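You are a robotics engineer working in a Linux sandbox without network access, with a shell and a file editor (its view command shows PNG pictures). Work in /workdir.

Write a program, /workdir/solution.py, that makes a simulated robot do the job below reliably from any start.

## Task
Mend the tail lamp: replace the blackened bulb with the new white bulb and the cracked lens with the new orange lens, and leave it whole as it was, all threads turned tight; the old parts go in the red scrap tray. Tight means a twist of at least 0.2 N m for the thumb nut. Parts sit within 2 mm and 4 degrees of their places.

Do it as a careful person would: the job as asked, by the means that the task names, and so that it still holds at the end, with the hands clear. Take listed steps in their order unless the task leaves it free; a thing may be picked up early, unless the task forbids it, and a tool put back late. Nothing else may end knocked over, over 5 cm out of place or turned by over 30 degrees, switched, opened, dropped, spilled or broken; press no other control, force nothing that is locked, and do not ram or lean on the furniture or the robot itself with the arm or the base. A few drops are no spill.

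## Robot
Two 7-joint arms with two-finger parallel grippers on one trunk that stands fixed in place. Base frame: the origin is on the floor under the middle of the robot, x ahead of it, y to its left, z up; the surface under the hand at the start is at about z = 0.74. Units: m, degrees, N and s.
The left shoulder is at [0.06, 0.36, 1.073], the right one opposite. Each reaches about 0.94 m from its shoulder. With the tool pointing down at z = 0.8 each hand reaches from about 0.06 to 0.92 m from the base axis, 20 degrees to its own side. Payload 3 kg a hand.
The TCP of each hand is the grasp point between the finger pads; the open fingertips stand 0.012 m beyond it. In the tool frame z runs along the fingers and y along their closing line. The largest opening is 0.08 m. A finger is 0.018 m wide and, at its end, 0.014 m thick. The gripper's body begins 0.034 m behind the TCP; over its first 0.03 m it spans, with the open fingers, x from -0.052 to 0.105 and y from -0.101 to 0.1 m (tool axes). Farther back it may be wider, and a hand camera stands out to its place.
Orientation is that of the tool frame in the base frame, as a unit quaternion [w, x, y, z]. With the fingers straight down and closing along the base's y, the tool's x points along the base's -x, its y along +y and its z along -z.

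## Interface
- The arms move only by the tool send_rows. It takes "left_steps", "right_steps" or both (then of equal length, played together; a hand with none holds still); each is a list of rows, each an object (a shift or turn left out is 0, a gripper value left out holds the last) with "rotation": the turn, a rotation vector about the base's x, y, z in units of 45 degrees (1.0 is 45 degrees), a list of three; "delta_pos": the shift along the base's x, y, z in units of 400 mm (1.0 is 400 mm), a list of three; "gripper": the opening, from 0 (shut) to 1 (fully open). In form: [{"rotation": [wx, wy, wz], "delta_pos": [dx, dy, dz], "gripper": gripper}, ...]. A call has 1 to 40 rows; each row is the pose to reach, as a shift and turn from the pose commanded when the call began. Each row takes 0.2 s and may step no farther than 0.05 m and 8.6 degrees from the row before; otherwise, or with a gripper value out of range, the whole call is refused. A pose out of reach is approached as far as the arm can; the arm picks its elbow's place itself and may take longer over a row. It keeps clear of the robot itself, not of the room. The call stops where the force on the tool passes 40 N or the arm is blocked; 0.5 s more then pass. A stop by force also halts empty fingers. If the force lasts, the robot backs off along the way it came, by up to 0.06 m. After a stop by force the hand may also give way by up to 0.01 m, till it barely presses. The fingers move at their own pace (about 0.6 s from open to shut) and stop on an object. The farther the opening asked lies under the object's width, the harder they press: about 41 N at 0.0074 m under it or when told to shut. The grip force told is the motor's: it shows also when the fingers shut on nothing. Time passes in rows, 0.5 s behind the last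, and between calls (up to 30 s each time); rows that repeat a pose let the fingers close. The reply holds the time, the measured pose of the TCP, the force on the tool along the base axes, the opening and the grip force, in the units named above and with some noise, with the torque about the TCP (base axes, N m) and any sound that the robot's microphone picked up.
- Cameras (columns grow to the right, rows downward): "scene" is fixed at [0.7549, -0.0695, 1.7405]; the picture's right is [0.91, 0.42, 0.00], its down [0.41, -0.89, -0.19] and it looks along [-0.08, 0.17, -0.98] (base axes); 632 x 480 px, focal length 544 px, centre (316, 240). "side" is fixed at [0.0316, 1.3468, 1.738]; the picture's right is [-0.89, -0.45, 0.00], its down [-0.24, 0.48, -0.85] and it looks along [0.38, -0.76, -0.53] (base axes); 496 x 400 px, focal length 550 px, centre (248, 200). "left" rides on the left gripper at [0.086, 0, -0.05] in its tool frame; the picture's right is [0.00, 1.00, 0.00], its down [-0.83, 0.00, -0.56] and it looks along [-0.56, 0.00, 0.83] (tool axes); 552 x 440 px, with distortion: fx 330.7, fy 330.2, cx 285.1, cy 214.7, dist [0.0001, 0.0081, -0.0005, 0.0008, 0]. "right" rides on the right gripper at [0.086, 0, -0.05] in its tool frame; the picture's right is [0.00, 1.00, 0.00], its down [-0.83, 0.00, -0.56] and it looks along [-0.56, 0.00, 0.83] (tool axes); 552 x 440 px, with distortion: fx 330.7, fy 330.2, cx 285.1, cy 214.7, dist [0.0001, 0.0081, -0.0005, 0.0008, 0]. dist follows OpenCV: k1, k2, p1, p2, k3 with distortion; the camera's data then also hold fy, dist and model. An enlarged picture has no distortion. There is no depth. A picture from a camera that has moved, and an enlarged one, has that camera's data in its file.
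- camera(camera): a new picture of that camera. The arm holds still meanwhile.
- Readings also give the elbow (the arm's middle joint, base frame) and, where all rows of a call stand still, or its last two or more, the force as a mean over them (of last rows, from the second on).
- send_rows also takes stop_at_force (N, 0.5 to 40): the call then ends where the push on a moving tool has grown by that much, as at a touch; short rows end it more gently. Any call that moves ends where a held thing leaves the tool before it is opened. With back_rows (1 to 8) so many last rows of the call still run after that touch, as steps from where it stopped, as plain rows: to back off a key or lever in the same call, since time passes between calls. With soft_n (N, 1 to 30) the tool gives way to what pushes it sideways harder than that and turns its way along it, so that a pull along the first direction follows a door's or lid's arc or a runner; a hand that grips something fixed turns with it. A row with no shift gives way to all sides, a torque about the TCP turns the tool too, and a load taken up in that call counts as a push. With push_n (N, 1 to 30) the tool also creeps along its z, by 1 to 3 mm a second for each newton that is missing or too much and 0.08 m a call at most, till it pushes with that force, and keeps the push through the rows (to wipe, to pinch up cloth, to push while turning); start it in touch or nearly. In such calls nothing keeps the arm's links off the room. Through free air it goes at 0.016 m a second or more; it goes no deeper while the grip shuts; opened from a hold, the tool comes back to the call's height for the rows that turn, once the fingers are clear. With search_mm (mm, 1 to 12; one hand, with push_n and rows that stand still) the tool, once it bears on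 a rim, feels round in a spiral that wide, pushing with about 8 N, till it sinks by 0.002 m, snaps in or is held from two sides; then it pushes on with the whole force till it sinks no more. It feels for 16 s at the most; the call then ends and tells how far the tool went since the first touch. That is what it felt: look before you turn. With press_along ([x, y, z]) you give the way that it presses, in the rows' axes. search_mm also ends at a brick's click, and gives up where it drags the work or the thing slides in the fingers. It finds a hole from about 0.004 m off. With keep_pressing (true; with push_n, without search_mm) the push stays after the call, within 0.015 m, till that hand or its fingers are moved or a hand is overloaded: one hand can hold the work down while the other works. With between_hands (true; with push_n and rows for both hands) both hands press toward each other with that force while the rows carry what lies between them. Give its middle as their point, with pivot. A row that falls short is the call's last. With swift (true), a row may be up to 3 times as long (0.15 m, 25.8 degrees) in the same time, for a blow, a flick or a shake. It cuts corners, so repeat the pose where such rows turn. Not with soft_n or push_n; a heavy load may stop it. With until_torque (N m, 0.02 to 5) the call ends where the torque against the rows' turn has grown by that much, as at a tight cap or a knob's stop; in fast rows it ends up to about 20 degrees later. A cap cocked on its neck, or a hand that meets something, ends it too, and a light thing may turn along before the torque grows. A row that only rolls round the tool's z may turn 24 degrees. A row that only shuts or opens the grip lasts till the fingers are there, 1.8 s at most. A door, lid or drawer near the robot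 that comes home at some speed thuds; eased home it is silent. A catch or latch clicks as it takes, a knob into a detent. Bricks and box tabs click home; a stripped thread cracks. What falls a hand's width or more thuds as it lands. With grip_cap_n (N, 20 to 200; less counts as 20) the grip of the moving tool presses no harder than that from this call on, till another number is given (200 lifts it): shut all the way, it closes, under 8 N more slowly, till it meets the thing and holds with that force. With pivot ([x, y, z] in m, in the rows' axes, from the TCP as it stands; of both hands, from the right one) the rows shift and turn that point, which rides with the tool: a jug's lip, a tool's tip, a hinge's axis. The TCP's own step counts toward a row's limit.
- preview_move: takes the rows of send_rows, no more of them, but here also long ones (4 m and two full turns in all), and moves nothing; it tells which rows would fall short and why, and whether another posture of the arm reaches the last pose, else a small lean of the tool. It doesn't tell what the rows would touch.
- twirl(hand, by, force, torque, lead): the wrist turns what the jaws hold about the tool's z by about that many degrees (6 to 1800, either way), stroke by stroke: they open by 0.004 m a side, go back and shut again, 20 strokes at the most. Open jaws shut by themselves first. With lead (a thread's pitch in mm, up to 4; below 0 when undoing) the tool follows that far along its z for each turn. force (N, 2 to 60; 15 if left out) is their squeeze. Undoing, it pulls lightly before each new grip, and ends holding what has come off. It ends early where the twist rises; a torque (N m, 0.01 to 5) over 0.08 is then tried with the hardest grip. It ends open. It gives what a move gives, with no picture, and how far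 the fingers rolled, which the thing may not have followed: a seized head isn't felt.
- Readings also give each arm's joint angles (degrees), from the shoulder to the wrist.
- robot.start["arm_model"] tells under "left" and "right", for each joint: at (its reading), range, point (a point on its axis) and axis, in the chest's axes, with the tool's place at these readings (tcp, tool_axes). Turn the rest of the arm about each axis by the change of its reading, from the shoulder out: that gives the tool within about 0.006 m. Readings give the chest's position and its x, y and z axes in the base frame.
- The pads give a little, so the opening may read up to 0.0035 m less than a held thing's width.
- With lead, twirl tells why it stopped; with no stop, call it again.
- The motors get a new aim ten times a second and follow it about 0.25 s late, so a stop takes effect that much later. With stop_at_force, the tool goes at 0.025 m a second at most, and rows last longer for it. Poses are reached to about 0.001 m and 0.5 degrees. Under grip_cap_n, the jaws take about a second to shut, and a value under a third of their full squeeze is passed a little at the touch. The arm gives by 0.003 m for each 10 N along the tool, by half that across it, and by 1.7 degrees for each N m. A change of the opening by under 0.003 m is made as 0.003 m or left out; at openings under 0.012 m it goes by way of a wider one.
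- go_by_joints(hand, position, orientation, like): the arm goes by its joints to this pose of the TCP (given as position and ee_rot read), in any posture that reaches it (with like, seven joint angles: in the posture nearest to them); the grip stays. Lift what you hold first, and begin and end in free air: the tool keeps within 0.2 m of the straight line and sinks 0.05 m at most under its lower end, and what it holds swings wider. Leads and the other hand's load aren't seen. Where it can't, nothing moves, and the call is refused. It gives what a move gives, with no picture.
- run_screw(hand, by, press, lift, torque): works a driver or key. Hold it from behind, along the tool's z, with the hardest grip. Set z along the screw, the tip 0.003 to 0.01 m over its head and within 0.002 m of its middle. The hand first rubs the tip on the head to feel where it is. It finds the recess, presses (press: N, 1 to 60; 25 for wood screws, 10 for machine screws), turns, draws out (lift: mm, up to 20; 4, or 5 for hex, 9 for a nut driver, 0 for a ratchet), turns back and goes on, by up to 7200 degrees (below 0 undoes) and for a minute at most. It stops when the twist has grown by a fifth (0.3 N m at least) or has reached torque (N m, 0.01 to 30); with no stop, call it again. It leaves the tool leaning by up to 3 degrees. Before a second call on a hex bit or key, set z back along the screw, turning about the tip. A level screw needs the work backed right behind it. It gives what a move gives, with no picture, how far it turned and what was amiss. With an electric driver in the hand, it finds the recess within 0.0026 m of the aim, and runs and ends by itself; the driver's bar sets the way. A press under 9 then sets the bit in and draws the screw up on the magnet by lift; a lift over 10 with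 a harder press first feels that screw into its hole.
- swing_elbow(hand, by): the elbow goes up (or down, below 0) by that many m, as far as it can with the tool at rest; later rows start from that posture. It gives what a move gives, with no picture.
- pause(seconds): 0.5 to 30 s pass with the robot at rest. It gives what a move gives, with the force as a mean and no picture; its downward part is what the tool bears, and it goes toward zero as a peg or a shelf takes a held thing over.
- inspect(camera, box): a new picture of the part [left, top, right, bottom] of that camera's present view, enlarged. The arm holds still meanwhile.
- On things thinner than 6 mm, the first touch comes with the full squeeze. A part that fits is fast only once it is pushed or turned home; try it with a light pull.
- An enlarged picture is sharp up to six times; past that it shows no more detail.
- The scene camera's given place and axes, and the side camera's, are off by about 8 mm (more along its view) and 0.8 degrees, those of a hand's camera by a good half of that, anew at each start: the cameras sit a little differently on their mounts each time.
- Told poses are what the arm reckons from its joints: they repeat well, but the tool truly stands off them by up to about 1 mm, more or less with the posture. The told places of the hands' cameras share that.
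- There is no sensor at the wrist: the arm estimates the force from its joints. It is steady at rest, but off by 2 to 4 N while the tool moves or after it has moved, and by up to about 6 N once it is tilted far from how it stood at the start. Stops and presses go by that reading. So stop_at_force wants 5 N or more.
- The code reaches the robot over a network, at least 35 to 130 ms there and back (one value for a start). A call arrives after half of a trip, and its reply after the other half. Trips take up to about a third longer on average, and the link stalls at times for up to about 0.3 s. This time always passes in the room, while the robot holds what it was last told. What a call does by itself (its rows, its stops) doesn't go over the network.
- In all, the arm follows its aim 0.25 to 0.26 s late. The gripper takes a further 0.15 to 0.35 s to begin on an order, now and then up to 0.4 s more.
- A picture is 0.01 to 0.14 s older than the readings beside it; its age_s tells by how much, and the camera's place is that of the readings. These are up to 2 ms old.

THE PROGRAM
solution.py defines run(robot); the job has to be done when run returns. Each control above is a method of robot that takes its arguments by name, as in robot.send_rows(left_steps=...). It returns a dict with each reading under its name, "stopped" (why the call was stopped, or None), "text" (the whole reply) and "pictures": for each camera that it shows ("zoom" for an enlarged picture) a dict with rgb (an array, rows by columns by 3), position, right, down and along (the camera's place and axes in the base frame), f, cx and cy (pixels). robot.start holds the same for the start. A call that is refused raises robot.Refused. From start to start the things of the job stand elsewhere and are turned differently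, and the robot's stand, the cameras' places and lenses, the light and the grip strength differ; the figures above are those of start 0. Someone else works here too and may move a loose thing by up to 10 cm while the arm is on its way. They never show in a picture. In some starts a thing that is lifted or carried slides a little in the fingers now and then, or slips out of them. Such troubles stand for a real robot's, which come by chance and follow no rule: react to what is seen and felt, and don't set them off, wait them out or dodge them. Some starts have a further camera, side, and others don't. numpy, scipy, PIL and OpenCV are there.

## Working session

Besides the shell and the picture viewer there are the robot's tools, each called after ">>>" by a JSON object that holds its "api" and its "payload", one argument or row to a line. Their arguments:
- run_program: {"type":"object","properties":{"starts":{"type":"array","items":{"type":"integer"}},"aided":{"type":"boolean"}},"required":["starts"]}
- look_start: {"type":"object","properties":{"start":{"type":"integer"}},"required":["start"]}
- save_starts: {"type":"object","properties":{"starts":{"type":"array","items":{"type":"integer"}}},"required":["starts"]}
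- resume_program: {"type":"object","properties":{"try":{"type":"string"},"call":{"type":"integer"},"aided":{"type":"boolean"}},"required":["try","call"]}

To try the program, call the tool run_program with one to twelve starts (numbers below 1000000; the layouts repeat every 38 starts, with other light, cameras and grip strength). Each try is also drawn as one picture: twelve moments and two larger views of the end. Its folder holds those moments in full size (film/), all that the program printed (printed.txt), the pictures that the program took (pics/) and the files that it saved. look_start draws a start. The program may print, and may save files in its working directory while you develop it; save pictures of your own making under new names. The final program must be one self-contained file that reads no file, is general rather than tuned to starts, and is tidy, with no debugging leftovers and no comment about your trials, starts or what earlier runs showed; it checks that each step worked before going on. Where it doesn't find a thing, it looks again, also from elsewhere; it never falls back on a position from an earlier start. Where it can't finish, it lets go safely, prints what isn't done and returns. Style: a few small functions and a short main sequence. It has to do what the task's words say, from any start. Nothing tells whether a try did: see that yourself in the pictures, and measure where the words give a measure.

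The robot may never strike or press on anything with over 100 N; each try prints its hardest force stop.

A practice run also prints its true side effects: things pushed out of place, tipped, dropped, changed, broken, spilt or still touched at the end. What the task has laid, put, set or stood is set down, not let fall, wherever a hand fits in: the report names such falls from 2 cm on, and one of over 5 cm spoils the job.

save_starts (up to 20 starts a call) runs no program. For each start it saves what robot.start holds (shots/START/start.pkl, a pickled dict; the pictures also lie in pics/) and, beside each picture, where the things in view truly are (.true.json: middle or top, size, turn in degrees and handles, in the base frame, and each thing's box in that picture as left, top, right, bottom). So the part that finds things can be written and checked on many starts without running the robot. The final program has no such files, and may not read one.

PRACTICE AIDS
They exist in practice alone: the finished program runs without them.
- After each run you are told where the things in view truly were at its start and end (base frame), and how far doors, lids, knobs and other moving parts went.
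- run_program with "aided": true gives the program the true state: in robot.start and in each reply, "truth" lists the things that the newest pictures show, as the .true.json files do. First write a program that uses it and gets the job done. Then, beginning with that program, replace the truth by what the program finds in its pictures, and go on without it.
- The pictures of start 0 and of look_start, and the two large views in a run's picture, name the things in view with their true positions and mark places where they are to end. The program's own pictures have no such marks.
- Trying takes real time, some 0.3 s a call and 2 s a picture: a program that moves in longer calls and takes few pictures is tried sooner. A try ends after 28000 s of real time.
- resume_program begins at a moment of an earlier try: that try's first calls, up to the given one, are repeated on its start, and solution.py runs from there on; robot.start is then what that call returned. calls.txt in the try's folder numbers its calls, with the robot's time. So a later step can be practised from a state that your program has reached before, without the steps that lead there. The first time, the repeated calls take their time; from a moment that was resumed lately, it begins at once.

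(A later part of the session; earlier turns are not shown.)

```bash
cd /workdir; cat dev/p3.py
```

```text
# ---------------------------------------------------------------- the things

STUD, SOCKET, FINGERTIP = 0.106, -0.062, 0.012
FACE, BEZEL_TOP, LENS_SEAT, LENS_TOP, TRAY_FLOOR = 0.028, 0.038, 0.022, 0.062, 0.004
LAMP_FOOT = frame(0.256, 0.072, 0.0)
LENS_DOME = [(0.0219, 0.024), (0.0206, 0.032), (0.017, 0.037), (0.010, 0.040)]
LENS_SOLIDS = [(lathe([(0.026, 0.0), (0.026, 0.005)]), 0), (lathe([(0.022, 0.005)] + LENS_DOME), 0)]
GLOBE = lathe([(0.0128 * np.cos(a), 0.001 + 0.0128 * np.sin(a)) for a in np.linspace(-1.4, 1.4, 15)])
BULB_SOLIDS = [(np.vstack([GLOBE, ring(0.0075, -0.0125)]), 0),
               (lathe([(0.002, -0.031), (0.0075, -0.029), (0.0075, -0.0125)]), 0)]
NUT_HEAD = lathe([(0.0126, 0.0055), (0.0126, 0.0145), (0.012, 0.0153)])
NUT_SOLIDS = [(NUT_HEAD, 0), (lathe([(0.0067, 0.0), (0.0067, 0.0055)]), 0),
              (ring(0.0123, 0.0151), 1), (ring(0.0028, 0.0151), 2),
              (ring(0.0126, 0.0055)[::-1], 1), (ring(0.0067, 0.0)[::-1], 2), (ring(0.0028, 0.0)[::-1], 3)]


def tipped(points, tilt):
    return turn(0, [0, -tilt, 0]).apply(points)


def lens_shapes(colour):
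    marks = [(colour, disc(0.015, 0.022)), ("cool", ring(0.04, 0.02)), ("table", ring(0.04, 0.008))]
    return [Shape(marks, LENS_SOLIDS)]


def bulb_shapes(colour, sure):
    """Standing, and lying with its base toward its yaw; the origin is the middle of the globe."""
    globe = [(colour, disc(0.009, 0.0)), ("table", ring(0.02, 0.0))]
    base = [("warm", tipped(grid([0.0], [-0.004, 0.0, 0.004], [-0.028, -0.024, -0.02]), 80))]
    lying = [(tipped(points, 80), 0) for points, _ in BULB_SOLIDS]
    return [Shape(globe, BULB_SOLIDS, least=0.3, sure=sure, rest=0.031),
            Shape(globe, lying, base, 360, least=0.25, sure=sure, rest=0.013, tilt=80)]


def nut_shape(tilt):
    """Upright, tipped on its rim, on edge or upside down; the origin lies under the middle of its head."""
    rest = 0.003 * bool(tilt)
    pieces = [tipped(points - 0.0104 * UP, tilt) for points, _ in NUT_SOLIDS]
    lift = -np.vstack(pieces)[:, 2].min() - rest
    solids = [(points + lift * UP, layer) for points, (_, layer) in zip(pieces, NUT_SOLIDS)]
    marks = [("brass", disc(0.006 if tilt == 90 else 0.0095, lift)), ("table", ring(0.021, 0.008))]
    return Shape(marks, solids, period=360 * bool(tilt % 180), least=0.55, rest=rest, tilt=tilt)


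NUTS = [nut_shape(tilt) for tilt in (0, 43, 90, 180)]
BEZEL = Shape([("thing", ring(0.026, 0.01)), ("table", disc(0.012, 0.01))],
              [(slab(0.24, 0.057, 0.012, 0.0102), 0)] + [(ring(0.023, 0.0102, x), 1) for x in (SOCKET, 0, -SOCKET)],
              [("thing", grid([-0.114, -0.094, -0.031, 0.031, 0.094, 0.114], [-0.018, 0.018], [0.01])),
               ("table", np.vstack([disc(0.012, 0.01, SOCKET), disc(0.012, 0.01, -SOCKET)]))],
              180, least=0.25, sure=0.75)
TRAY = Shape([("red", ring(0.048, 0.015))],
             [(np.vstack([slab(0.16, 0.12, 0.008, 0.03), slab(0.156, 0.116, 0.008, 0.002)]), 0)],
             [("red", frame(0.145, 0.105, 0.026)), ("not red", frame(0.185, 0.145, 0.02))], 180, least=0.3)
LAMP = Shape([("red", disc(0.014, 0.052)), ("not red", ring(0.04, 0.04))], [],
             [("pale", disc(0.014, 0.052, -SOCKET)), ("thing", frame(0.23, 0.05, FACE)),
              ("table", frame(0.3, 0.12, 0.015))], 360, least=0.25)


@dataclass(eq=False)
class Part:
    """A loose thing: its shapes, how wide and how high it is gripped, its seat in the lamp, and where it is.

    Its place is "lamp" (in its seat), "astray" (loose on the lamp), "table", "tray", "hand" or "lost"."""
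    name: str
    shapes: list
    width: float = 0.0
    grip: float = 0.0
    seat: tuple = (0.0, 0.0, 0.0)
    place: str = "table"
    pose: np.ndarray = None
    twin: "Part" = None
    shape: Shape = field(init=False)

    def __post_init__(self):
        self.shape = self.shapes[0]

    @property
    def lying(self):
        return self.shape.tilt > 0

    def outline(self):
        return placed(self.shape.points, self.pose)

    def lose(self, near):
        self.place, self.pose = "lost", pose_at(at(near, TABLE), self.pose[3])


def measure(views, part, near=None, radius=0.13):
    """Looks for the part on the table, and notes its pose if it is there."""
    best, pose, shape = 0.0, None, None
    taken = part.twin.pose if part.twin and part.twin.place == "table" else None
    for candidate in part.shapes:
        rough = find(views, candidate, near, radius, taken=taken)
        if rough is not None:
            fine, matched = best_fit(views, candidate, rough)
            if matched > max(best + 0.03, candidate.sure):
                best, pose, shape = matched, fine, candidate
    if pose is None:
        return False
    if shape.period == 180 and part.pose is not None and abs(wrap(pose[3] - part.pose[3])) > 90:
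        pose[3] -= 180
    part.pose, part.shape, part.place = pose, shape, "table"
    return True


# ---------------------------------------------------------------- moving

class Hand:
    """One arm: its readings, its camera, what it holds, the yaws at which it has just failed, and its moves."""

    def __init__(self, robot, name, readings):
        self.robot, self.name, self.readings = robot, name, readings
        self.side = 1 if name == "left" else -1
        self.shoulder = np.array([0.06, 0.36 * self.side, 1.073])
        self.rest = np.array([0.4, 0.42 * self.side, 1.04])
        self.other, self.gain, self.mount, self.heard, self.missed = None, None, np.zeros(6), "", []
        self.load, self.hang, self.load_turn, self.load_stance = None, None, None, None

    @property
    def pos(self):
        return np.array(self.readings[f"{self.name}_position"])

    @property
    def rot(self):
        return Rotation.from_quat(np.roll(self.readings[f"{self.name}_ee_rot"], -1))

    @property
    def opening(self):
        return self.readings[f"{self.name}_gripper_width"]

    @property
    def push(self):
        return self.readings[f"{self.name}_force"][2]

    @property
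    def askew(self):
        return abs(self.readings[f"{self.name}_joint angles"][2])

    @property
    def stance(self):
        yaw, pitch, _ = (self.rot * attitude(0).inv()).as_euler("ZYX", degrees=True)
        return self.unwound(self.pos, yaw), -pitch

    def bearing(self, points):
        return heading((points[..., :2] - self.shoulder[:2]).T)

    def twist(self, points, yaw):
        """How far this yaw lies from the middle of the wrist's range."""
        return wrap(yaw - self.bearing(points) + 45 * self.side)

    def unwound(self, point, yaw):
        return self.bearing(point) - 45 * self.side + self.twist(point, yaw)

    def along(self, pose):
        """The easier of the two yaws along a long thing."""
        return pose[3] + 180 * (abs(self.twist(pose, pose[3])) > 110)

    def strain(self, points, yaw, lean=0.0):
        """Zero well within the arm's reach and the wrist's turn, one at their ends, and fast growing beyond."""
        along = attitude(yaw, lean).apply(UP)
        flange = points - 0.207 * along - self.shoulder
        deep = flange @ along
        stretch = np.hypot(deep, np.sqrt((flange ** 2).sum(-1) - deep ** 2) - 0.088)
        return np.maximum(0, np.maximum((stretch - 0.66) / 0.052, (abs(self.twist(points, yaw)) - 125) / 28)) ** 4

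    def within_reach(self, point, radius=0.75):
        centre = at(self.shoulder, point[2])
        return centre + (point - centre) * min(1.0, radius / apart(point, centre))

    def load_solids(self, grown=1.12):
        if self.load is None:
            return []
        return [self.load_turn.apply(points) * grown + self.hang for points, _ in self.load.shape.solids]

    def over_spot(self, rot):
        """Where the TCP stands, from the spot on which the load touches down."""
        if self.load is None:
            return np.zeros(3)
        return -at(rot.apply(self.hang), rot.apply(np.vstack([self.hang, *self.load_solids(1.0)]))[:, 2].min())

    def picture(self):
        return self.robot.camera(camera=self.name)["pictures"][self.name]

    def send(self, rows, **options):
        """Plays rows of (shift, turn, opening); a stop that wasn't asked for, or a lost load, is trouble."""
        steps = [{"delta_pos": (np.array(shift) / 0.4).tolist(), "rotation": (np.array(spin) / 45).tolist(),
                  **({} if opening is None else {"gripper": float(np.clip(opening / 0.08, 0, 1))})}
                 for shift, spin, opening in rows]
        try:
            reply = self.robot.send_rows(**{f"{self.name}_steps": steps}, **options)
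        except self.robot.Refused as refusal:
            raise Trouble(f"a move was refused: {refusal}")
        self.readings.update(reply)
        self.heard += str(reply.get("heard") or "")
        if self.load and ("left the tool" in (reply["stopped"] or "") or self.opening < self.load.width - 0.008):
            lost, self.load = self.load, None
            lost.lose(self.pos)
            raise Trouble(f"the {lost.name} slipped out of the fingers")
        if reply["stopped"] and not {"stop_at_force", "until_torque", "push_n"} & set(options):
            raise Trouble(f"the {self.name} hand was stopped: {reply['stopped']}")
        return reply

    def way(self, point, yaw, lean, step):
        return subdivided(np.array([[*self.pos, *self.stance], [*point, self.unwound(point, yaw), lean]]), step)

    def follow(self, way, opening=None, **options):
        """Goes along a way; tells whether it was stopped by a touch."""
        point, rot = self.pos, self.rot
        for first in range(1, len(way), 22):
            poses = [(row[:3], attitude(*row[3:])) for row in way[first:first + 22]]
            rows = [(p - point, (r * rot.inv()).as_rotvec(degrees=True), opening) for p, r in poses]
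            if self.send(rows, **options)["stopped"]:
                return True
            point, rot = poses[-1]
        return False

    def go(self, point, yaw, lean=0.0, step=0.04, **options):
        return self.follow(self.way(point, yaw, lean, step), **options)

    def stands_at(self, point, yaw, lean):
        askance = np.degrees((attitude(yaw, lean) * self.rot.inv()).magnitude())
        return np.linalg.norm(point - self.pos) < 0.006 and askance < 2

    def settle(self, point, yaw, lean=0.0):
        for _ in range(3):
            if np.linalg.norm(point - self.pos) > 0.0004 or abs(wrap(yaw - self.stance[0])) > 0.4:
                self.go(point, yaw, lean)

    def shift(self, by, step=0.03, hold=0, spin=np.zeros(3), **options):
        count = int(max(np.linalg.norm(by) / step, np.linalg.norm(spin) / 6)) + 1
        parts = np.minimum(np.arange(1, count + hold + 1) / count, 1)
        return self.send([(by * part, spin * part, None) for part in parts], **options)

    def touch_down(self, depth):
        """Goes down slowly till it meets something."""
        self.shift(-depth * UP, 0.002, stop_at_force=5)

    def feel_for(self, level, margin, beyond=0.008):
        """Feels down for a level, anew if it is stopped too high; returns how far over the level it ends."""
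        for _ in range(2):
            if self.pos[2] > level + margin:
                self.touch_down(self.pos[2] - level + beyond)
        return self.pos[2] - level

    def wriggle(self, yaw):
        """Bears lightly on what it touches and feels round in circles, to and fro, outward and in again."""
        circles = [0.004 * np.sin(np.pi * k / 88) * unit(45 * abs(k % 16 - 8)) - 0.003 * UP for k in range(89)]
        self.follow(np.array([[*(self.pos + offset), yaw, 0.0] for offset in circles]))

    def press(self, force, step):
        """Bears down step by step till it pushes so much harder, or something snaps; returns the push gained."""
        before = self.push
        for _ in range(14):
            if self.push < before + force and "snap" not in self.heard:
                self.shift(-step * UP, hold=1)
        return self.push - before

    def grip(self, opening, **options):
        return self.send([(np.zeros(3), np.zeros(3), opening)], **options)

    def clasp(self, name, width, squeeze, spare=0.003):
        self.grip(0.0, grip_cap_n=squeeze)
        if not -0.003 < self.opening - width < spare:
            raise Trouble(f"the fingers didn't close on the {name}")

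    def take(self, part, stance, squeeze=28, spare=0.003):
        try:
            self.clasp(part.name, part.width, squeeze, spare)
        except Trouble:
            part.lose(part.pose)
            raise
        self.load, self.load_stance, part.place = part, stance, "hand"
        self.hang = self.rot.inv().apply(part.pose[:3] - self.pos) * [1, 0, 1]
        self.load_turn = self.rot.inv() * turn(part.pose[3])

    def lifts_freely(self, *heights):
        """Goes up by stages; tells whether nothing held it back or hung on."""
        level, before = self.pos[2], self.push
        for height in heights:
            self.shift(height * UP, 0.004, hold=2)
            if self.pos[2] < level + 0.003 or self.push < before - 4:
                return False
        return True

    def check_hold(self, picture):
        """Measures how the load hangs in the fingers; returns how far it is turned from the tool's yaw."""
        part, thought = self.load, pose_at(self.pos + self.rot.apply(self.hang), self.stance[0])
        view, slack = View(self, picture, see_load=True), [0.002, 0.002, 0.004, bool(part.shape.period), 2, 2]
        pose, _, matched = fit([view], part.shape.solids, thought, slack, reaches=(24, 16, 12, 8, 5, 3, 2, 2))
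        if matched < 0.45:
            return 0.0
        self.hang = self.rot.inv().apply(placed(-part.shape.rest * UP, pose) + part.shape.rest * UP - self.pos)
        if thought[2] - pose[2] > 0.003 or np.hypot(*pose[4:]) > 4:
            raise Trouble(f"the {part.name} has slid in the fingers")
        return pose[3] - thought[3]

    def let_go(self, by=0.016):
        self.load = None
        self.grip(min(0.08, self.opening + by))

    def back_off(self, by=0.045):
        unroll = (attitude(*self.stance) * self.rot.inv()).as_rotvec(degrees=True)
        self.shift(by * (0.6 * UP - 0.4 * self.rot.apply(UP)), spin=unroll)

    def retire(self):
        """Goes to its place of rest, and there brings an elbow that has strayed upright again."""
        if apart(self.pos, self.rest) > 0.05:
            homeward = self.pos + 0.06 * (self.rest - self.pos) / apart(self.rest, self.pos)
            self.go(at(homeward, max(self.pos[2], 0.95)), *self.stance)
            self.go(self.rest, 0.0, opening=0.08)
        if self.askew > 15:
            with suppress(self.robot.Refused):
                self.readings.update(self.robot.go_by_joints(hand=self.name, position=self.rest.tolist(),
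                                                             orientation=[0, 0, 1, 0], like=[0, -35, 0, 156, 0, 58, 0]))


def hand_points(opening):
    """Points on the fingers, the gripper's body, its camera and the wrist, in the tool frame."""
    across = np.linspace(-0.101, 0.101, 15)
    return np.vstack([grid([-0.009, 0.009], np.outer([1, -1], [opening / 2, opening / 2 + 0.014]).ravel(), [FINGERTIP]),
                      grid([-0.034, -0.017, 0, 0.017, 0.034], across, [-0.034]),
                      grid([-0.052, 0.052], across, [-0.064]),
                      grid([0.068, 0.086, 0.105], [-0.02, 0, 0.02], [-0.034]),
                      ring(0.06, -0.12), ring(0.075, -0.2)])


# ---------------------------------------------------------------- the table

class Room:
    """Which cells of the table have been seen bare."""
    CELL, CORNER, SIZE = 0.005, np.array([0.15, -0.65]), (210, 300)

    def __init__(self):
        xs, ys = (corner + self.CELL * np.arange(size) for corner, size in zip(self.CORNER, self.SIZE))
        self.cells = grid(xs, ys, [TABLE]).reshape(*self.SIZE, 3)
        self.bare = np.zeros(self.SIZE, bool)

    def index(self, points):
        cells = np.rint((points[..., :2] - self.CORNER) / self.CELL).astype(int)
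        return tuple(np.moveaxis(np.clip(cells, 0, np.array(self.SIZE) - 1), -1, 0))

    def note(self, views, afresh=False):
        bare = self.bare & (not afresh)
        for view in views:
            seen = view.colours["table"][view.index(view.pixels(self.cells))]
            bare |= ndimage.binary_closing(ndimage.binary_opening(seen))
        patches, count = ndimage.label(bare)
        if count:
            self.bare = patches == np.bincount(patches[bare]).argmax()

    @property
    def inland(self):
        """How far each cell lies behind the table's near edge."""
        return self.cells[..., 0] - (np.percentile(self.cells[self.bare][:, 0], 1) if self.bare.any() else np.inf)

    def leaflet(self, known):
        """Heights of the leaflet: a wide covered area behind the table's near edge, which slopes back."""
        covered_area = ~self.bare & ~known & (self.inland > 0.2)
        wide = ndimage.distance_transform_edt(covered_area) * self.CELL > 0.085
        area = covered_area & (ndimage.distance_transform_edt(~wide) * self.CELL < 0.125)
        return np.minimum(2.1 * self.CELL * np.cumsum(area, 0), 0.27) * area

    def under(self, points, margin=0.0):
        """The cells under the convex outline of these points."""
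        mask = np.zeros(self.SIZE, np.uint8)
        cv2.fillConvexPoly(mask, cv2.convexHull(np.int32(np.c_[self.index(points)[::-1]])), 1)
        return ndimage.distance_transform_edt(mask == 0) * self.CELL <= margin

    def depths(self, heights, points):
        """How deep each point lies in what stands on the table; below zero over it."""
        return heights[self.index(points)] + TABLE - points[..., 2]

    def overlap(self, heights, points):
        return np.maximum(self.depths(heights, points) - 0.001, 0).sum(-1)
```

```bash
cd /workdir; cat dev/p4.py
```

```text
# ---------------------------------------------------------------- the bench

SURVEY = {"left": [(0.58, 0.45, -20), (0.68, 0.33, -10), (0.56, 0.12, -22)],
          "right": [(0.62, -0.08, -10), (0.58, -0.35, -20)]}
LOW = 0.045
TIP_FROM = 25.0


def ranked(yaws, lean, costs):
    """Stances with their costs, the first yaw being the best."""
    return {(yaw, lean): costs + 0.01 * rank for rank, yaw in enumerate(yaws)}


class Bench:
    """What is known of the things on the table, and how the hands find, take and lay them."""

    def __init__(self, robot):
        readings = dict(robot.start)
        self.hands = self.left, self.right = Hand(robot, "left", readings), Hand(robot, "right", readings)
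        self.left.other, self.right.other = self.right, self.left
        self.room, self.reserved, self.rounds = Room(), False, 0
        self.lamp = self.lamp_home = self.work_place = None
        self.tray = Part("scrap tray", [TRAY])
        self.nuts = [Part("thumb nut", NUTS, 0.0242, 0.0145, (x, 0, BEZEL_TOP), "lamp") for x in (-STUD, STUD)]
        self.bezel = Part("bezel", [BEZEL], 0.0565, 0.0138, (0, 0, FACE), "lamp")
        self.old_lens = Part("cracked lens", lens_shapes("tan"), 0.0438, 0.025, (SOCKET, 0, LENS_SEAT), "lamp")
        self.new_lens = Part("new lens", lens_shapes("orange"), 0.0438, 0.025, (SOCKET, 0, LENS_SEAT))
        self.old_bulb = Part("blackened bulb", bulb_shapes("dark", 0.66), 0.024, 0.006, (SOCKET, 0, 0.037), "lamp")
        self.new_bulb = Part("new bulb", bulb_shapes("pale", 0.52), 0.024, 0.006, (SOCKET, 0, 0.037))
        self.parts = [*self.nuts, self.bezel, self.old_lens, self.new_lens, self.old_bulb, self.new_bulb]
        self.old_parts, self.bulbs = (self.old_lens, self.old_bulb), (self.old_bulb, self.new_bulb)
        for one, other in (self.nuts, self.bulbs, (self.old_lens, self.new_lens)):
            one.twin, other.twin = other, one

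    def nearer_hand(self, point):
        return self.right if apart(point, self.right.shoulder) < apart(point, self.left.shoulder) + 0.05 else self.left

    def user(self, part):
        return self.nearer_hand(self.tray.pose) if part in self.old_parts else self.left

    def on_lamp(self, x, y=0.0, z=0.0):
        return placed(np.array([x, y, z]), self.lamp)

    def seat_of(self, part):
        return pose_at(self.on_lamp(*part.seat), self.lamp[3])

    def lamp_solids(self):
        """The lamp as it should look now, its round parts first."""
        closed = self.bezel.place == "lamp"
        dome = [(0.023, BEZEL_TOP) if closed else (0.022, FACE)] + [(r, z + LENS_SEAT) for r, z in LENS_DOME]
        lenses = [0, -SOCKET] + [SOCKET] * ("lamp" in (self.old_lens.place, self.new_lens.place))
        solids = [(lathe(dome, x), 3) for x in lenses]
        for nut in self.nuts:
            stud = lathe([(0.0028, BEZEL_TOP if closed else FACE), (0.0028, 0.052)], nut.seat[0])
            solids.append((NUT_HEAD + nut.seat if nut.place == "lamp" else stud, 3))
        if closed:
            solids.append((BEZEL.solids[0][0] + FACE * UP, 1))
        else:
            solids += [(ring(0.0268, FACE, x), 1) for x in (SOCKET, 0, -SOCKET)]
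            if len(lenses) == 2 and "lamp" in (self.old_bulb.place, self.new_bulb.place):
                solids.append((GLOBE + self.new_bulb.seat, 3))
        return solids + [(slab(0.248, 0.064, 0.01, FACE), 0)]

    def heights(self, *ignored):
        """The height of everything on the table but the ignored things, grown by a margin."""
        room = self.room
        things = [(part, part.outline(), part.shape.points[:, 2].max() + part.shape.rest)
                  for part in [self.tray, *self.parts] if part.pose is not None and part.place in ("table", "tray")]
        things += [] if self.lamp is None else [("lamp", placed(LAMP_FOOT, self.lamp), LENS_TOP)]
        known = np.any([room.under(points, 0.012) for _, points, _ in things], 0) if things else np.False_
        heights = np.maximum(LOW * (~room.bare & ~known & (room.inland > 0.005)), room.leaflet(known))
        for thing, points, height in things:
            if thing not in ignored:
                heights[room.under(points)] = max(height, 0.02)
                if thing is self.tray:
                    heights[room.under(placed(frame(0.14, 0.1, 0), thing.pose))] = 0.0
        return ndimage.maximum_filter(heights, 3)

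    def relief(self):
        """The heights of the lamp's face, lenses and studs."""
        return np.max([self.room.under(placed(points, self.lamp), 0.008) * points[:, 2].max()
                       for points, _ in self.lamp_solids()], 0)

    # ------------------------------------------------------------ getting about

    def travel(self, hand, point, yaw, lean=0.0, opening=None):
        """Goes to a pose or just above it, rising only as far as what lies on the way demands."""
        hand.other.retire()
        if hand.askew > 70 and hand.load is None:
            hand.retire()
        points = np.vstack([hand_points(max(hand.opening, opening or 0)), *hand.load_solids(1.0)])
        heights = np.maximum(ndimage.maximum_filter(self.heights(), 5), LOW - 0.008)
        way = hand.way(point, yaw, lean, 0.03)
        lifts = [self.room.depths(heights, attitude(*row[3:]).apply(points) + row[:3]).max() + 0.011 for row in way]
        high = way + np.outer(ndimage.maximum_filter1d(np.maximum(lifts, 0), 3), [0, 0, 1, 0, 0])
        hand.follow(subdivided(np.vstack([way[0], high]), 0.045), opening)

    def cramp(self, hand, tcps, stance, points, heights):
        """How ill a stance suits each of these places: by misses, reach, what it would hit and what is near."""
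        body = tcps[:, None] + attitude(*stance).apply(points)
        misses = sum(abs(wrap(stance[0] - yaw)) < 25 for yaw in hand.missed)
        return (0.3 * (misses + hand.strain(tcps, *stance)) + 20 * self.room.overlap(heights, body)
                + 0.15 * np.tanh(4 * self.room.overlap(ndimage.maximum_filter(heights, 9), body)))

    def plan(self, hand, spots, stances, opening, heights):
        """Of these spots and stances, with their costs, the pair that is in reach and leaves the hand most room."""
        points = np.vstack([hand_points(opening), *(solid[::3] for solid in hand.load_solids(1.0))])
        choices = [(spots + hand.over_spot(attitude(*stance)), stance, cost) for stance, cost in stances.items()]
        totals = np.array([cost + self.cramp(hand, tcps, stance, points, heights) for tcps, stance, cost in choices])
        if not (totals < 4).any():
            raise Trouble(f"the {hand.name} hand finds no room or doesn't reach")
        choice, spot = np.unravel_index(totals.argmin(), totals.shape)
        return choices[choice][0][spot], *choices[choice][1]

    # ------------------------------------------------------------ looking

    def look(self, hand):
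        view = View(hand, hand.picture())
        self.room.note([view])
        return view

    def look_round(self):
        """Pictures of the whole table, each time from other places."""
        views, aside = [], 0.05 * bool(self.rounds) * unit(137 * self.rounds)
        self.rounds += 1
        for hand in self.hands:
            for x, y, lean in SURVEY[hand.name]:
                self.travel(hand, aside + [x, y, 1.12], 0.0, lean, 0.08)
                views.append(self.look(hand))
        return views

    def look_down(self, hand, point, yaw, height=0.92):
        self.travel(hand, hand.within_reach(at(point[:3] - 0.055 * unit(yaw), height)), yaw, opening=0.08)
        return self.look(hand)

    def find_lamp(self, views, near=None):
        """Takes the lamp's pose from the picture that it matches best."""
        roughs = [(view, find([view], LAMP, near, 0.16)) for view in views]
        fits = [fit([view], self.lamp_solids(), rough, [0.008, 0.008, 0, 4, 0, 0])
                for view, rough in roughs if rough is not None]
        pose, _, matched = max(fits, key=lambda result: result[2], default=(None, None, 0.0))
        if matched < 0.42:
            raise Trouble("the lamp isn't to be seen")
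        self.lamp = pose

    def track(self, view):
        """Refines the lamp's pose; tells whether it was where it had been."""
        pose, _, matched = fit([view], self.lamp_solids(), self.lamp, [0.003, 0.003, 0, 1.5, 0, 0])
        found = matched > (0.45 if in_place(pose, self.lamp, 0.0015, 0.7) else 0.55)
        if found:
            self.lamp = pose
        return found

    def see_lamp(self, hand):
        for wide in (False, True, True):
            view = self.look_down(hand, self.lamp, hand.along(self.lamp))
            if self.track(view):
                return view
            try:
                self.find_lamp(*((self.look_round(), None) if wide else ([view], self.lamp)))
            except Trouble:
                continue
        raise Trouble("the lamp doesn't look as it should")

    def calibrate(self, hand, others):
        """Finds how the hand's camera truly sits, from four sides of the lamp."""
        point = hand.within_reach(at(self.lamp, 0.92), 0.74)
        point[0] = min(point[0], 0.74)
        views = []
        for angle in (80, 0, -82, -164):
            self.travel(hand, point, hand.bearing(point) + angle * hand.side, opening=0.08)
            views.append(View(hand, hand.picture()))
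        sightings = [pose for view in views if (pose := find([view], LAMP, self.lamp, 0.04)) is not None]
        pose = pose_at(np.mean(sightings or [self.lamp], 0), self.lamp[3])
        solids, mount_slack = self.lamp_solids(), [0.004] * 3 + [0.5] * 3
        pose, hand.mount, _ = fit(views, solids[:5], pose, [0.008, 0.008, 0, 3, 0, 0], mount_slack,
                                  (24, 20, 16, 12, 8, 5, 3))
        pose, hand.mount, matched = fit(views + [view for view in others if view.hand is hand], solids, pose,
                                        [0.005, 0.005, 0, 3, 0, 0], mount_slack)
        if matched < 0.65:
            hand.mount = np.zeros(6)
            raise Trouble(f"the {hand.name} camera's pictures don't agree")
        self.lamp = pose
        return views

    def look_near(self, hand, part):
        """Looks for a part round the place where it was last; returns the picture that shows it, or None."""
        for angle in (0, -80 * hand.side):
            view = self.look_down(hand, part.pose, hand.bearing(part.pose) + angle, 0.95)
            if measure([view], part, part.pose, 0.02) or measure([view], part, part.pose, 0.2):
                return view
        return None

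    def locate(self, hand, part):
        """Finds a part on the table: near its last place, or else from all over and then from close by."""
        if part.pose is not None and (view := self.look_near(hand, part)):
            return view
        before = part.place, part.pose, part.shape
        for far_view in self.look_round():
            if measure([far_view], part) and (view := self.look_near(self.nearer_hand(part.pose), part)):
                return view
        part.place, part.pose, part.shape = before
        raise Trouble(f"the {part.name} isn't to be seen")

    def in_tray(self, part):
        """Looks into the tray for a part, and notes where it lies there."""
        view, (colour, marks) = self.locate(self.nearer_hand(self.tray.pose), self.tray), part.shape.round_marks[0]
        inside = grid(0.003 * np.arange(-22, 23), 0.003 * np.arange(-15, 16), [TRAY_FLOOR + min(part.shape.rest, 0.02)])
        spots = placed(inside, self.tray.pose)
        shares = share([view], colour, spots[:, None] + marks)
        if shares.max() > 0.38:
            part.place, part.pose = "tray", pose_at(spots[shares > 0.9 * shares.max()].mean(0))
        return shares.max() > 0.38

    def search_lamp(self, part):
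        """Looks from two sides for a part that has fallen on the lamp; returns the best match and its pose."""
        hand, shape, lowest = self.left, part.shapes[0], self.seat_of(part)[2]
        views = [self.look_down(hand, part.pose, hand.along(self.lamp) + angle, 0.9) for angle in (-50, 50)]
        (colour, marks), steps = shape.round_marks[0], 0.008 * np.arange(-4, 5)
        spots, best = at(part.pose, lowest) + grid(steps, steps, [0.0, 0.01, 0.02]), (0.0, None)
        slack = [0.004, 0.004, 0.004, 2 * bool(shape.period), 3, 3]
        for spot in spots[share(views, colour, spots[:, None] + marks) > 0.4]:
            pose, _, matched = fit(views, shape.solids, pose_at(spot, self.lamp[3]), slack)
            score = matched * share(views, colour, placed(marks, pose)) * (pose[2] > lowest - 0.005)
            if score > best[0]:
                best = score, np.r_[at(pose, max(pose[2], lowest)), pose[3:]]
        if best[0] and part in self.bulbs:
            colour, marks = part.shapes[1].turning_marks[0]
            best[1][3] = max(self.lamp[3] + np.arange(0, 360, 10),
                             key=lambda yaw: share(views, colour, placed(marks, pose_at(best[1], yaw))))
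        return best

    def observe(self, hand, part):
        """A close look at a part; tells whether it lies where it was thought to."""
        if part.place == "astray":
            return True
        view, before, shape = self.look(hand), part.pose, part.shape
        if part.place == "lamp":
            if not self.track(view):
                self.see_lamp(hand)
            part.pose = self.seat_of(part)
        elif not (measure([view], part, before, 0.015) or measure([view], part, before)):
            self.locate(hand, part)
            return False
        return part.shape is shape and in_place(part.pose, before, 0.006, 12 if shape.period else 360)

    # ------------------------------------------------------------ taking and laying

    def grips(self, hand, part):
        """The stances in which a part may be gripped, with their costs; what has tipped over isn't gripped askew."""
        outward, directed = hand.bearing(part.pose) + 180, part.shape.period
        if part.place in ("lamp", "astray"):
            widest = 0 if part.place == "lamp" or part is self.bezel else 30 if part in self.bulbs else 90
            angles = range(-widest, widest + 1, 15)
            return {(hand.along(part.pose) + angle, 0.0): 0.001 * abs(angle) for angle in angles}
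        if part is self.bezel:
            as_before = part.pose[3] + hand.along(self.lamp) - self.lamp[3]
            return {(as_before, 0.0): 0.0, (as_before + 180, 0.0): 0.6}
        ahead = part.pose[3] if directed else hand.along(self.lamp)
        stances = {(ahead + angle, TIP_FROM): -0.4 for angle in range(0, 1 if directed else 360, 30) if part.lying}
        for angle in range(-180, 180, 10):
            askew, aside = abs(wrap(2 * angle)) / 2, wrap(ahead + angle - outward) * hand.side
            unsafe = 30 < askew < 80 if part in self.bulbs else askew > 15
            cost = 0.002 * askew + 2 * unsafe if directed else 0.0006 * abs(angle)
            for lean in (0, 15, 26, 36, 45, 54) if -25 < aside < 65 else (0,):
                stances[ahead + angle, -lean] = cost + 0.1 * (lean > 0) + 0.004 * lean
        return stances

    def reach_for(self, hand, part, stances=None, above=0.0):
        """Brings the open fingers round a part, following it if it has been moved; returns the stance."""
        if part.place == "lamp":
            part.pose = self.seat_of(part)
        opening = min(0.078, part.width + 0.018)
        for close_look in (True, True, True, False):
            heights = self.heights(part, "lamp" if part.place in ("lamp", "astray") else None)
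            if part.place == "astray":
                heights = np.maximum(heights, self.relief())
            spots, choices = part.pose[None, :3] + (part.grip + above) * UP, stances or self.grips(hand, part)
            point, yaw, lean = self.plan(hand, spots, choices, opening, heights)
            if part.lying and part in self.bulbs and abs(np.sin(np.radians(yaw - part.pose[3]))) > 0.6:
                opening = 0.075
                point, yaw, lean = self.plan(hand, spots, choices, opening, heights)
            self.travel(hand, point + 0.05 * UP, yaw, lean * (lean != TIP_FROM), opening)
            turned = yaw - part.pose[3]
            if (not close_look or self.observe(hand, part)) and apart(hand.pos, point) < 0.01:
                point = part.pose[:3] + (part.grip + above) * UP
                yaw = part.pose[3] + turned if part.shape.period else yaw
                self.lower(hand, point, yaw, lean, part.name)
                return yaw, lean
        raise Trouble(f"the hand doesn't get over the {part.name}")

    @staticmethod
    def lower(hand, point, yaw, lean, name):
        hand.missed.append(yaw)
        hand.settle(at(point, hand.pos[2]), yaw, lean)
        if hand.go(point + 0.002 * UP, yaw, lean, step=0.01, stop_at_force=8):
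            raise Trouble(f"the hand met something on its way to the {name}")
        if np.linalg.norm(hand.pos - point) > 0.006:
            raise Trouble(f"the hand doesn't reach the {name}")
        hand.go(point, yaw, lean)
        hand.missed.clear()

    def pick(self, hand, part):
        stance, place = self.reach_for(hand, part), part.place
        hand.take(part, stance, 200 if part is self.bezel else 28, 0.022 if part in self.bulbs else 0.003)
        start = hand.pos
        if place != "table" and (hand.shift(0.02 * UP, 0.004, stop_at_force=12)["stopped"] or hand.push < -8.5):
            hand.shift(start - hand.pos, 0.004)
            hand.load, part.place = None, place
            raise Trouble(f"the {part.name} doesn't come off")
        hand.shift(0.025 * UP)

    def set_down(self, hand, spots, stances, heights):
        part = hand.load
        point, yaw, lean = self.plan(hand, spots, stances, min(0.08, hand.opening + 0.016), heights)
        self.travel(hand, point + 0.02 * UP, yaw, lean)
        touched = hand.go(point + 0.008 * UP, yaw, lean, step=0.01, stop_at_force=6)
        if not touched and not hand.stands_at(point + 0.008 * UP, yaw, lean):
            hand.missed.append(yaw)
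            raise Trouble(f"the hand doesn't reach the place for the {part.name}")
        if hand.feel_for(point[2], 0.004, 0.012) > 0.014:
            self.room.bare &= ~self.room.under(point[None], 0.04)
            raise Trouble(f"something is in the way of the {part.name}")
        part.pose = pose_at(at(hand.pos + hand.rot.apply(hand.hang), spots[0, 2] + part.shape.rest),
                            part.pose[3] + yaw - hand.load_stance[0])
        part.place = "table"
        hand.missed.clear()
        hand.let_go()
        hand.back_off()

    def park(self, hand):
        """Lays the load on a free spot near by; what has tipped over is stood up, or else laid so that it can be."""
        part, (held_yaw, lean) = hand.load, hand.load_stance
        heights = np.maximum(self.heights(), LOW * self.reserved)
        spots, costs = self.free_spots(hand, heights, part.lying or part is self.new_bulb)
        if self.user(part) is not hand:
            costs += 3 * np.maximum(apart(spots.T, hand.other.shoulder) - 0.64, 0)
        yaws = (held_yaw if lean else hand.along(self.lamp)) + np.array([0, 25, -25, 50, -50, 80])
        stances, tipping = ranked(yaws, lean, costs), part.lying and lean == TIP_FROM
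        if tipping:
            stances = {(yaw, TIP_FROM - min(part.shape.tilt, 80)):
                       costs + 0.0004 * abs(yaw) + 0.015 * np.maximum(abs(hand.twist(spots, yaw)) - 105, 0)
                       for yaw in hand.side * np.arange(-15, -200, -30)}
        elif part.lying:
            stances = {(held_yaw + angle, lean): costs + 0.0006 * abs(angle) + self.cramp(
                hand, spots + 0.015 * UP, (part.pose[3] + angle, TIP_FROM), hand_points(0.06), heights)
                for angle in range(-180, 180, 30)}
        elif part is self.bezel:
            heights = np.maximum(heights, 0.02 * (self.room.inland < 0.01))
        self.set_down(hand, spots, stances, heights)
        if tipping:
            part.shape, part.pose[2] = part.shapes[0], TABLE + part.shapes[0].rest

    def free_spots(self, hand, heights, rolls):
        """Bare spots in easy reach, and their costs; what may roll wants more room round it and to the table's edge."""
        room = self.room
        reach = np.linalg.norm((room.cells - hand.shoulder)[..., :2], axis=2)
        costs = (0.5 * np.linalg.norm((room.cells - hand.pos)[..., :2], axis=2) + np.maximum(reach - 0.64, 0)
                 + 3 * np.maximum(0.11 * rolls - room.CELL * ndimage.distance_transform_edt(heights == 0), 0)
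                 + 4 * np.maximum(0.08 + 0.05 * rolls - room.inland, 0))
        inside = (ndimage.minimum_filter(room.bare, 11) & (reach > 0.36) & (reach < 0.73))[::3, ::3]
        return room.cells[::3, ::3][inside], costs[::3, ::3][inside]

    def hand_over(self, part):
        """What lies too far off for the hand that needs it is laid nearer by the other hand."""
        hand = self.user(part)
        if part.place == "table" and apart(part.pose, hand.shoulder) > max(0.72, apart(part.pose, hand.other.shoulder)):
            self.pick(hand.other, part)
            self.park(hand.other)

    def hook_clear(self, hand, part):
        """Draws the bezel by its middle hole to where there is room to grip it, if there is none where it lies."""
        heights = np.maximum(self.heights(part), 0.02 * (self.room.inland < 0.01))
        point, rim = at(part.pose, TABLE + FINGERTIP + 0.003), placed(frame(0.23, 0.045, 0.0), part.pose)
        shifts = grid(0.01 * np.arange(-12, 13), 0.01 * np.arange(-12, 13), [0.0])
        swept_over = sum(self.room.overlap(heights, rim + stage * shifts[:, None]) for stage in (0.4, 0.7, 1.0))
        costs = np.linalg.norm(shifts, axis=1) + (1 + 5 * swept_over) * shifts.any(1)
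        stances = ranked(part.pose[3] + np.array([0, 180]), 0.0, costs)
        goal, yaw, _ = self.plan(hand, point + shifts, stances, 0.075, heights)
        if apart(goal, point) > 0.005:
            _, yaw, _ = self.plan(hand, point[None], ranked(yaw + np.array([90, -90, 45, -45]), 0.0, 0.0), 0.0, heights)
            self.travel(hand, point + 0.05 * UP, yaw, opening=0.0)
            self.lower(hand, point, yaw, 0.0, part.name)
            hand.go(goal + 0.012 * unit(heading(goal - point)), yaw, step=0.005, stop_at_force=8)
            part.pose[:2] = hand.pos[:2]
            hand.back_off()
            self.locate(hand, part)

    def fetch(self, part):
        """Takes a part upright in the left hand; what lies far off or tipped over is first set down well."""
        self.hand_over(part)
        if part is self.bezel:
            self.hook_clear(self.left, part)
        for _ in range(5):
            self.pick(self.left, part)
            if not part.lying and self.left.load_stance[1] == 0:
                return
            self.park(self.left)
        raise Trouble(f"the {part.name} can't be taken upright")

    def offer(self, part, entry):
        """Lowers a part toward its seat till it touches; returns where the TCP stands once it is seated."""
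        hand = self.left
        self.see_lamp(hand)
        self.fetch(part)
        yaw = hand.along(self.lamp)
        aside = 0.08 * (part is self.bezel) * unit(yaw - 90)
        self.travel(hand, self.on_lamp(*part.seat) + aside - attitude(yaw).apply(hand.hang) + 0.03 * UP, yaw)
        picture, lamp = hand.picture(), self.lamp
        skew = hand.check_hold(picture)
        if not self.track(View(hand, picture)):
            raise Trouble("the lamp has been moved")
        if aside.any() and in_place(self.lamp, lamp, 0.004, 2):
            self.lamp = lamp
        yaw = hand.along(self.lamp) - skew
        point = self.on_lamp(*part.seat) - attitude(yaw).apply(hand.hang)
        self.travel(hand, point + 0.03 * UP, yaw)
        hand.settle(at(point, hand.pos[2]), yaw)
        if not hand.go(point + (entry + 0.005) * UP, yaw, step=0.01, stop_at_force=6):
            hand.settle(point + (entry + 0.005) * UP, yaw)
            hand.touch_down(entry + 0.009)
        return point

    def feel_in(self, part, entry):
        """Offers a round part, and feels for its way in if it bears on a rim; returns how far over its seat it is."""
        hand, point = self.left, self.offer(part, entry)
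        if hand.pos[2] - point[2] > entry - 0.0035:
            hand.send([(np.zeros(3), np.zeros(3), None)] * 3, push_n=8, search_mm=4)
        return hand.pos[2] - point[2]

    def release(self, part):
        part.place, part.shape = "lamp", part.shapes[0]
        self.left.let_go()
        self.left.back_off()

    def feel_seated(self, part):
        """Touches the top of a part in the lamp, to be sure that it is there and all the way down."""
        hand, seat = self.left, self.seat_of(part)
        top = at(seat, placed(part.shape.points, seat)[:, 2].max() + FINGERTIP)
        hand.grip(0.0, grip_cap_n=20)
        hand.settle(at(top, hand.pos[2]), hand.along(self.lamp))
        hand.go(top + 0.016 * UP, hand.along(self.lamp))
        over = hand.feel_for(top[2], 0.0022)
        hand.shift(0.03 * UP)
        if over < -0.005:
            part.lose(seat)
        if not -0.005 < over < 0.0022:
            raise Trouble(f"the {part.name} doesn't sit in its place")

    def free_hands(self):
        """A load is laid down, anything else is let go."""
        for hand in reversed(self.hands):
            if hand.load is None:
                hand.let_go()
            if hand.pos[2] < 0.87:
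                hand.back_off()
        for hand in self.hands:
            if hand.load:
                self.park(hand)

    def pick_askew(self, hand, part):
        """Takes a part that hangs askew on the lamp as it hangs, and turns it level as it rises."""
        point, yaw, tilt = placed(part.grip * UP, part.pose), hand.along(part.pose), np.r_[part.pose[4:], 0]
        self.travel(hand, point + 0.05 * UP, yaw, opening=0.075)
        hand.settle(point + 0.05 * UP, yaw)
        hand.shift(-0.005 * UP, spin=tilt)
        if hand.shift(point - hand.pos, 0.01, stop_at_force=8)["stopped"]:
            raise Trouble(f"the hand met something on its way to the {part.name}")
        hand.clasp(part.name, part.width, 200)
        if hand.shift(0.012 * UP, 0.002, spin=-tilt, stop_at_force=10)["stopped"]:
            raise Trouble(f"the {part.name} doesn't come off")
        part.pose = pose_at(hand.pos - part.grip * UP, part.pose[3])
        hand.take(part, (yaw, 0.0), 200)
        hand.shift(0.025 * UP)

    def retrieve(self, part):
        """Looks for a fallen part on the lamp, in the tray and on the table; from the lamp it is taken down."""
        part.lose(part.pose)
        score, pose = self.search_lamp(part) if apart(part.pose, self.lamp) < 0.16 else (0.0, None)
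        if score < (0.62 if part is self.bezel else 0.45):
            if part in self.old_parts and apart(part.pose, self.tray.pose) < 0.15 and self.in_tray(part):
                return
            with suppress(Trouble):
                self.locate(self.nearer_hand(part.pose), part)
                return
        if score < 0.36:
            raise Trouble(f"the {part.name} has fallen and isn't to be seen")
        part.place, part.pose, part.shape = "astray", pose, part.shapes[0]
        on_its_stud = part in self.nuts and apart(pose, self.seat_of(part)) < 0.005
        if not on_its_stud and part not in self.old_parts:
            askew = part is self.bezel and np.hypot(*pose[4:]) > 6
            (self.pick_askew if askew else self.pick)(self.left, part)
            self.park(self.left)

    def recover(self):
        self.free_hands()
        for part in self.parts:
            if part.place in ("lost", "astray"):
                self.retrieve(part)
```

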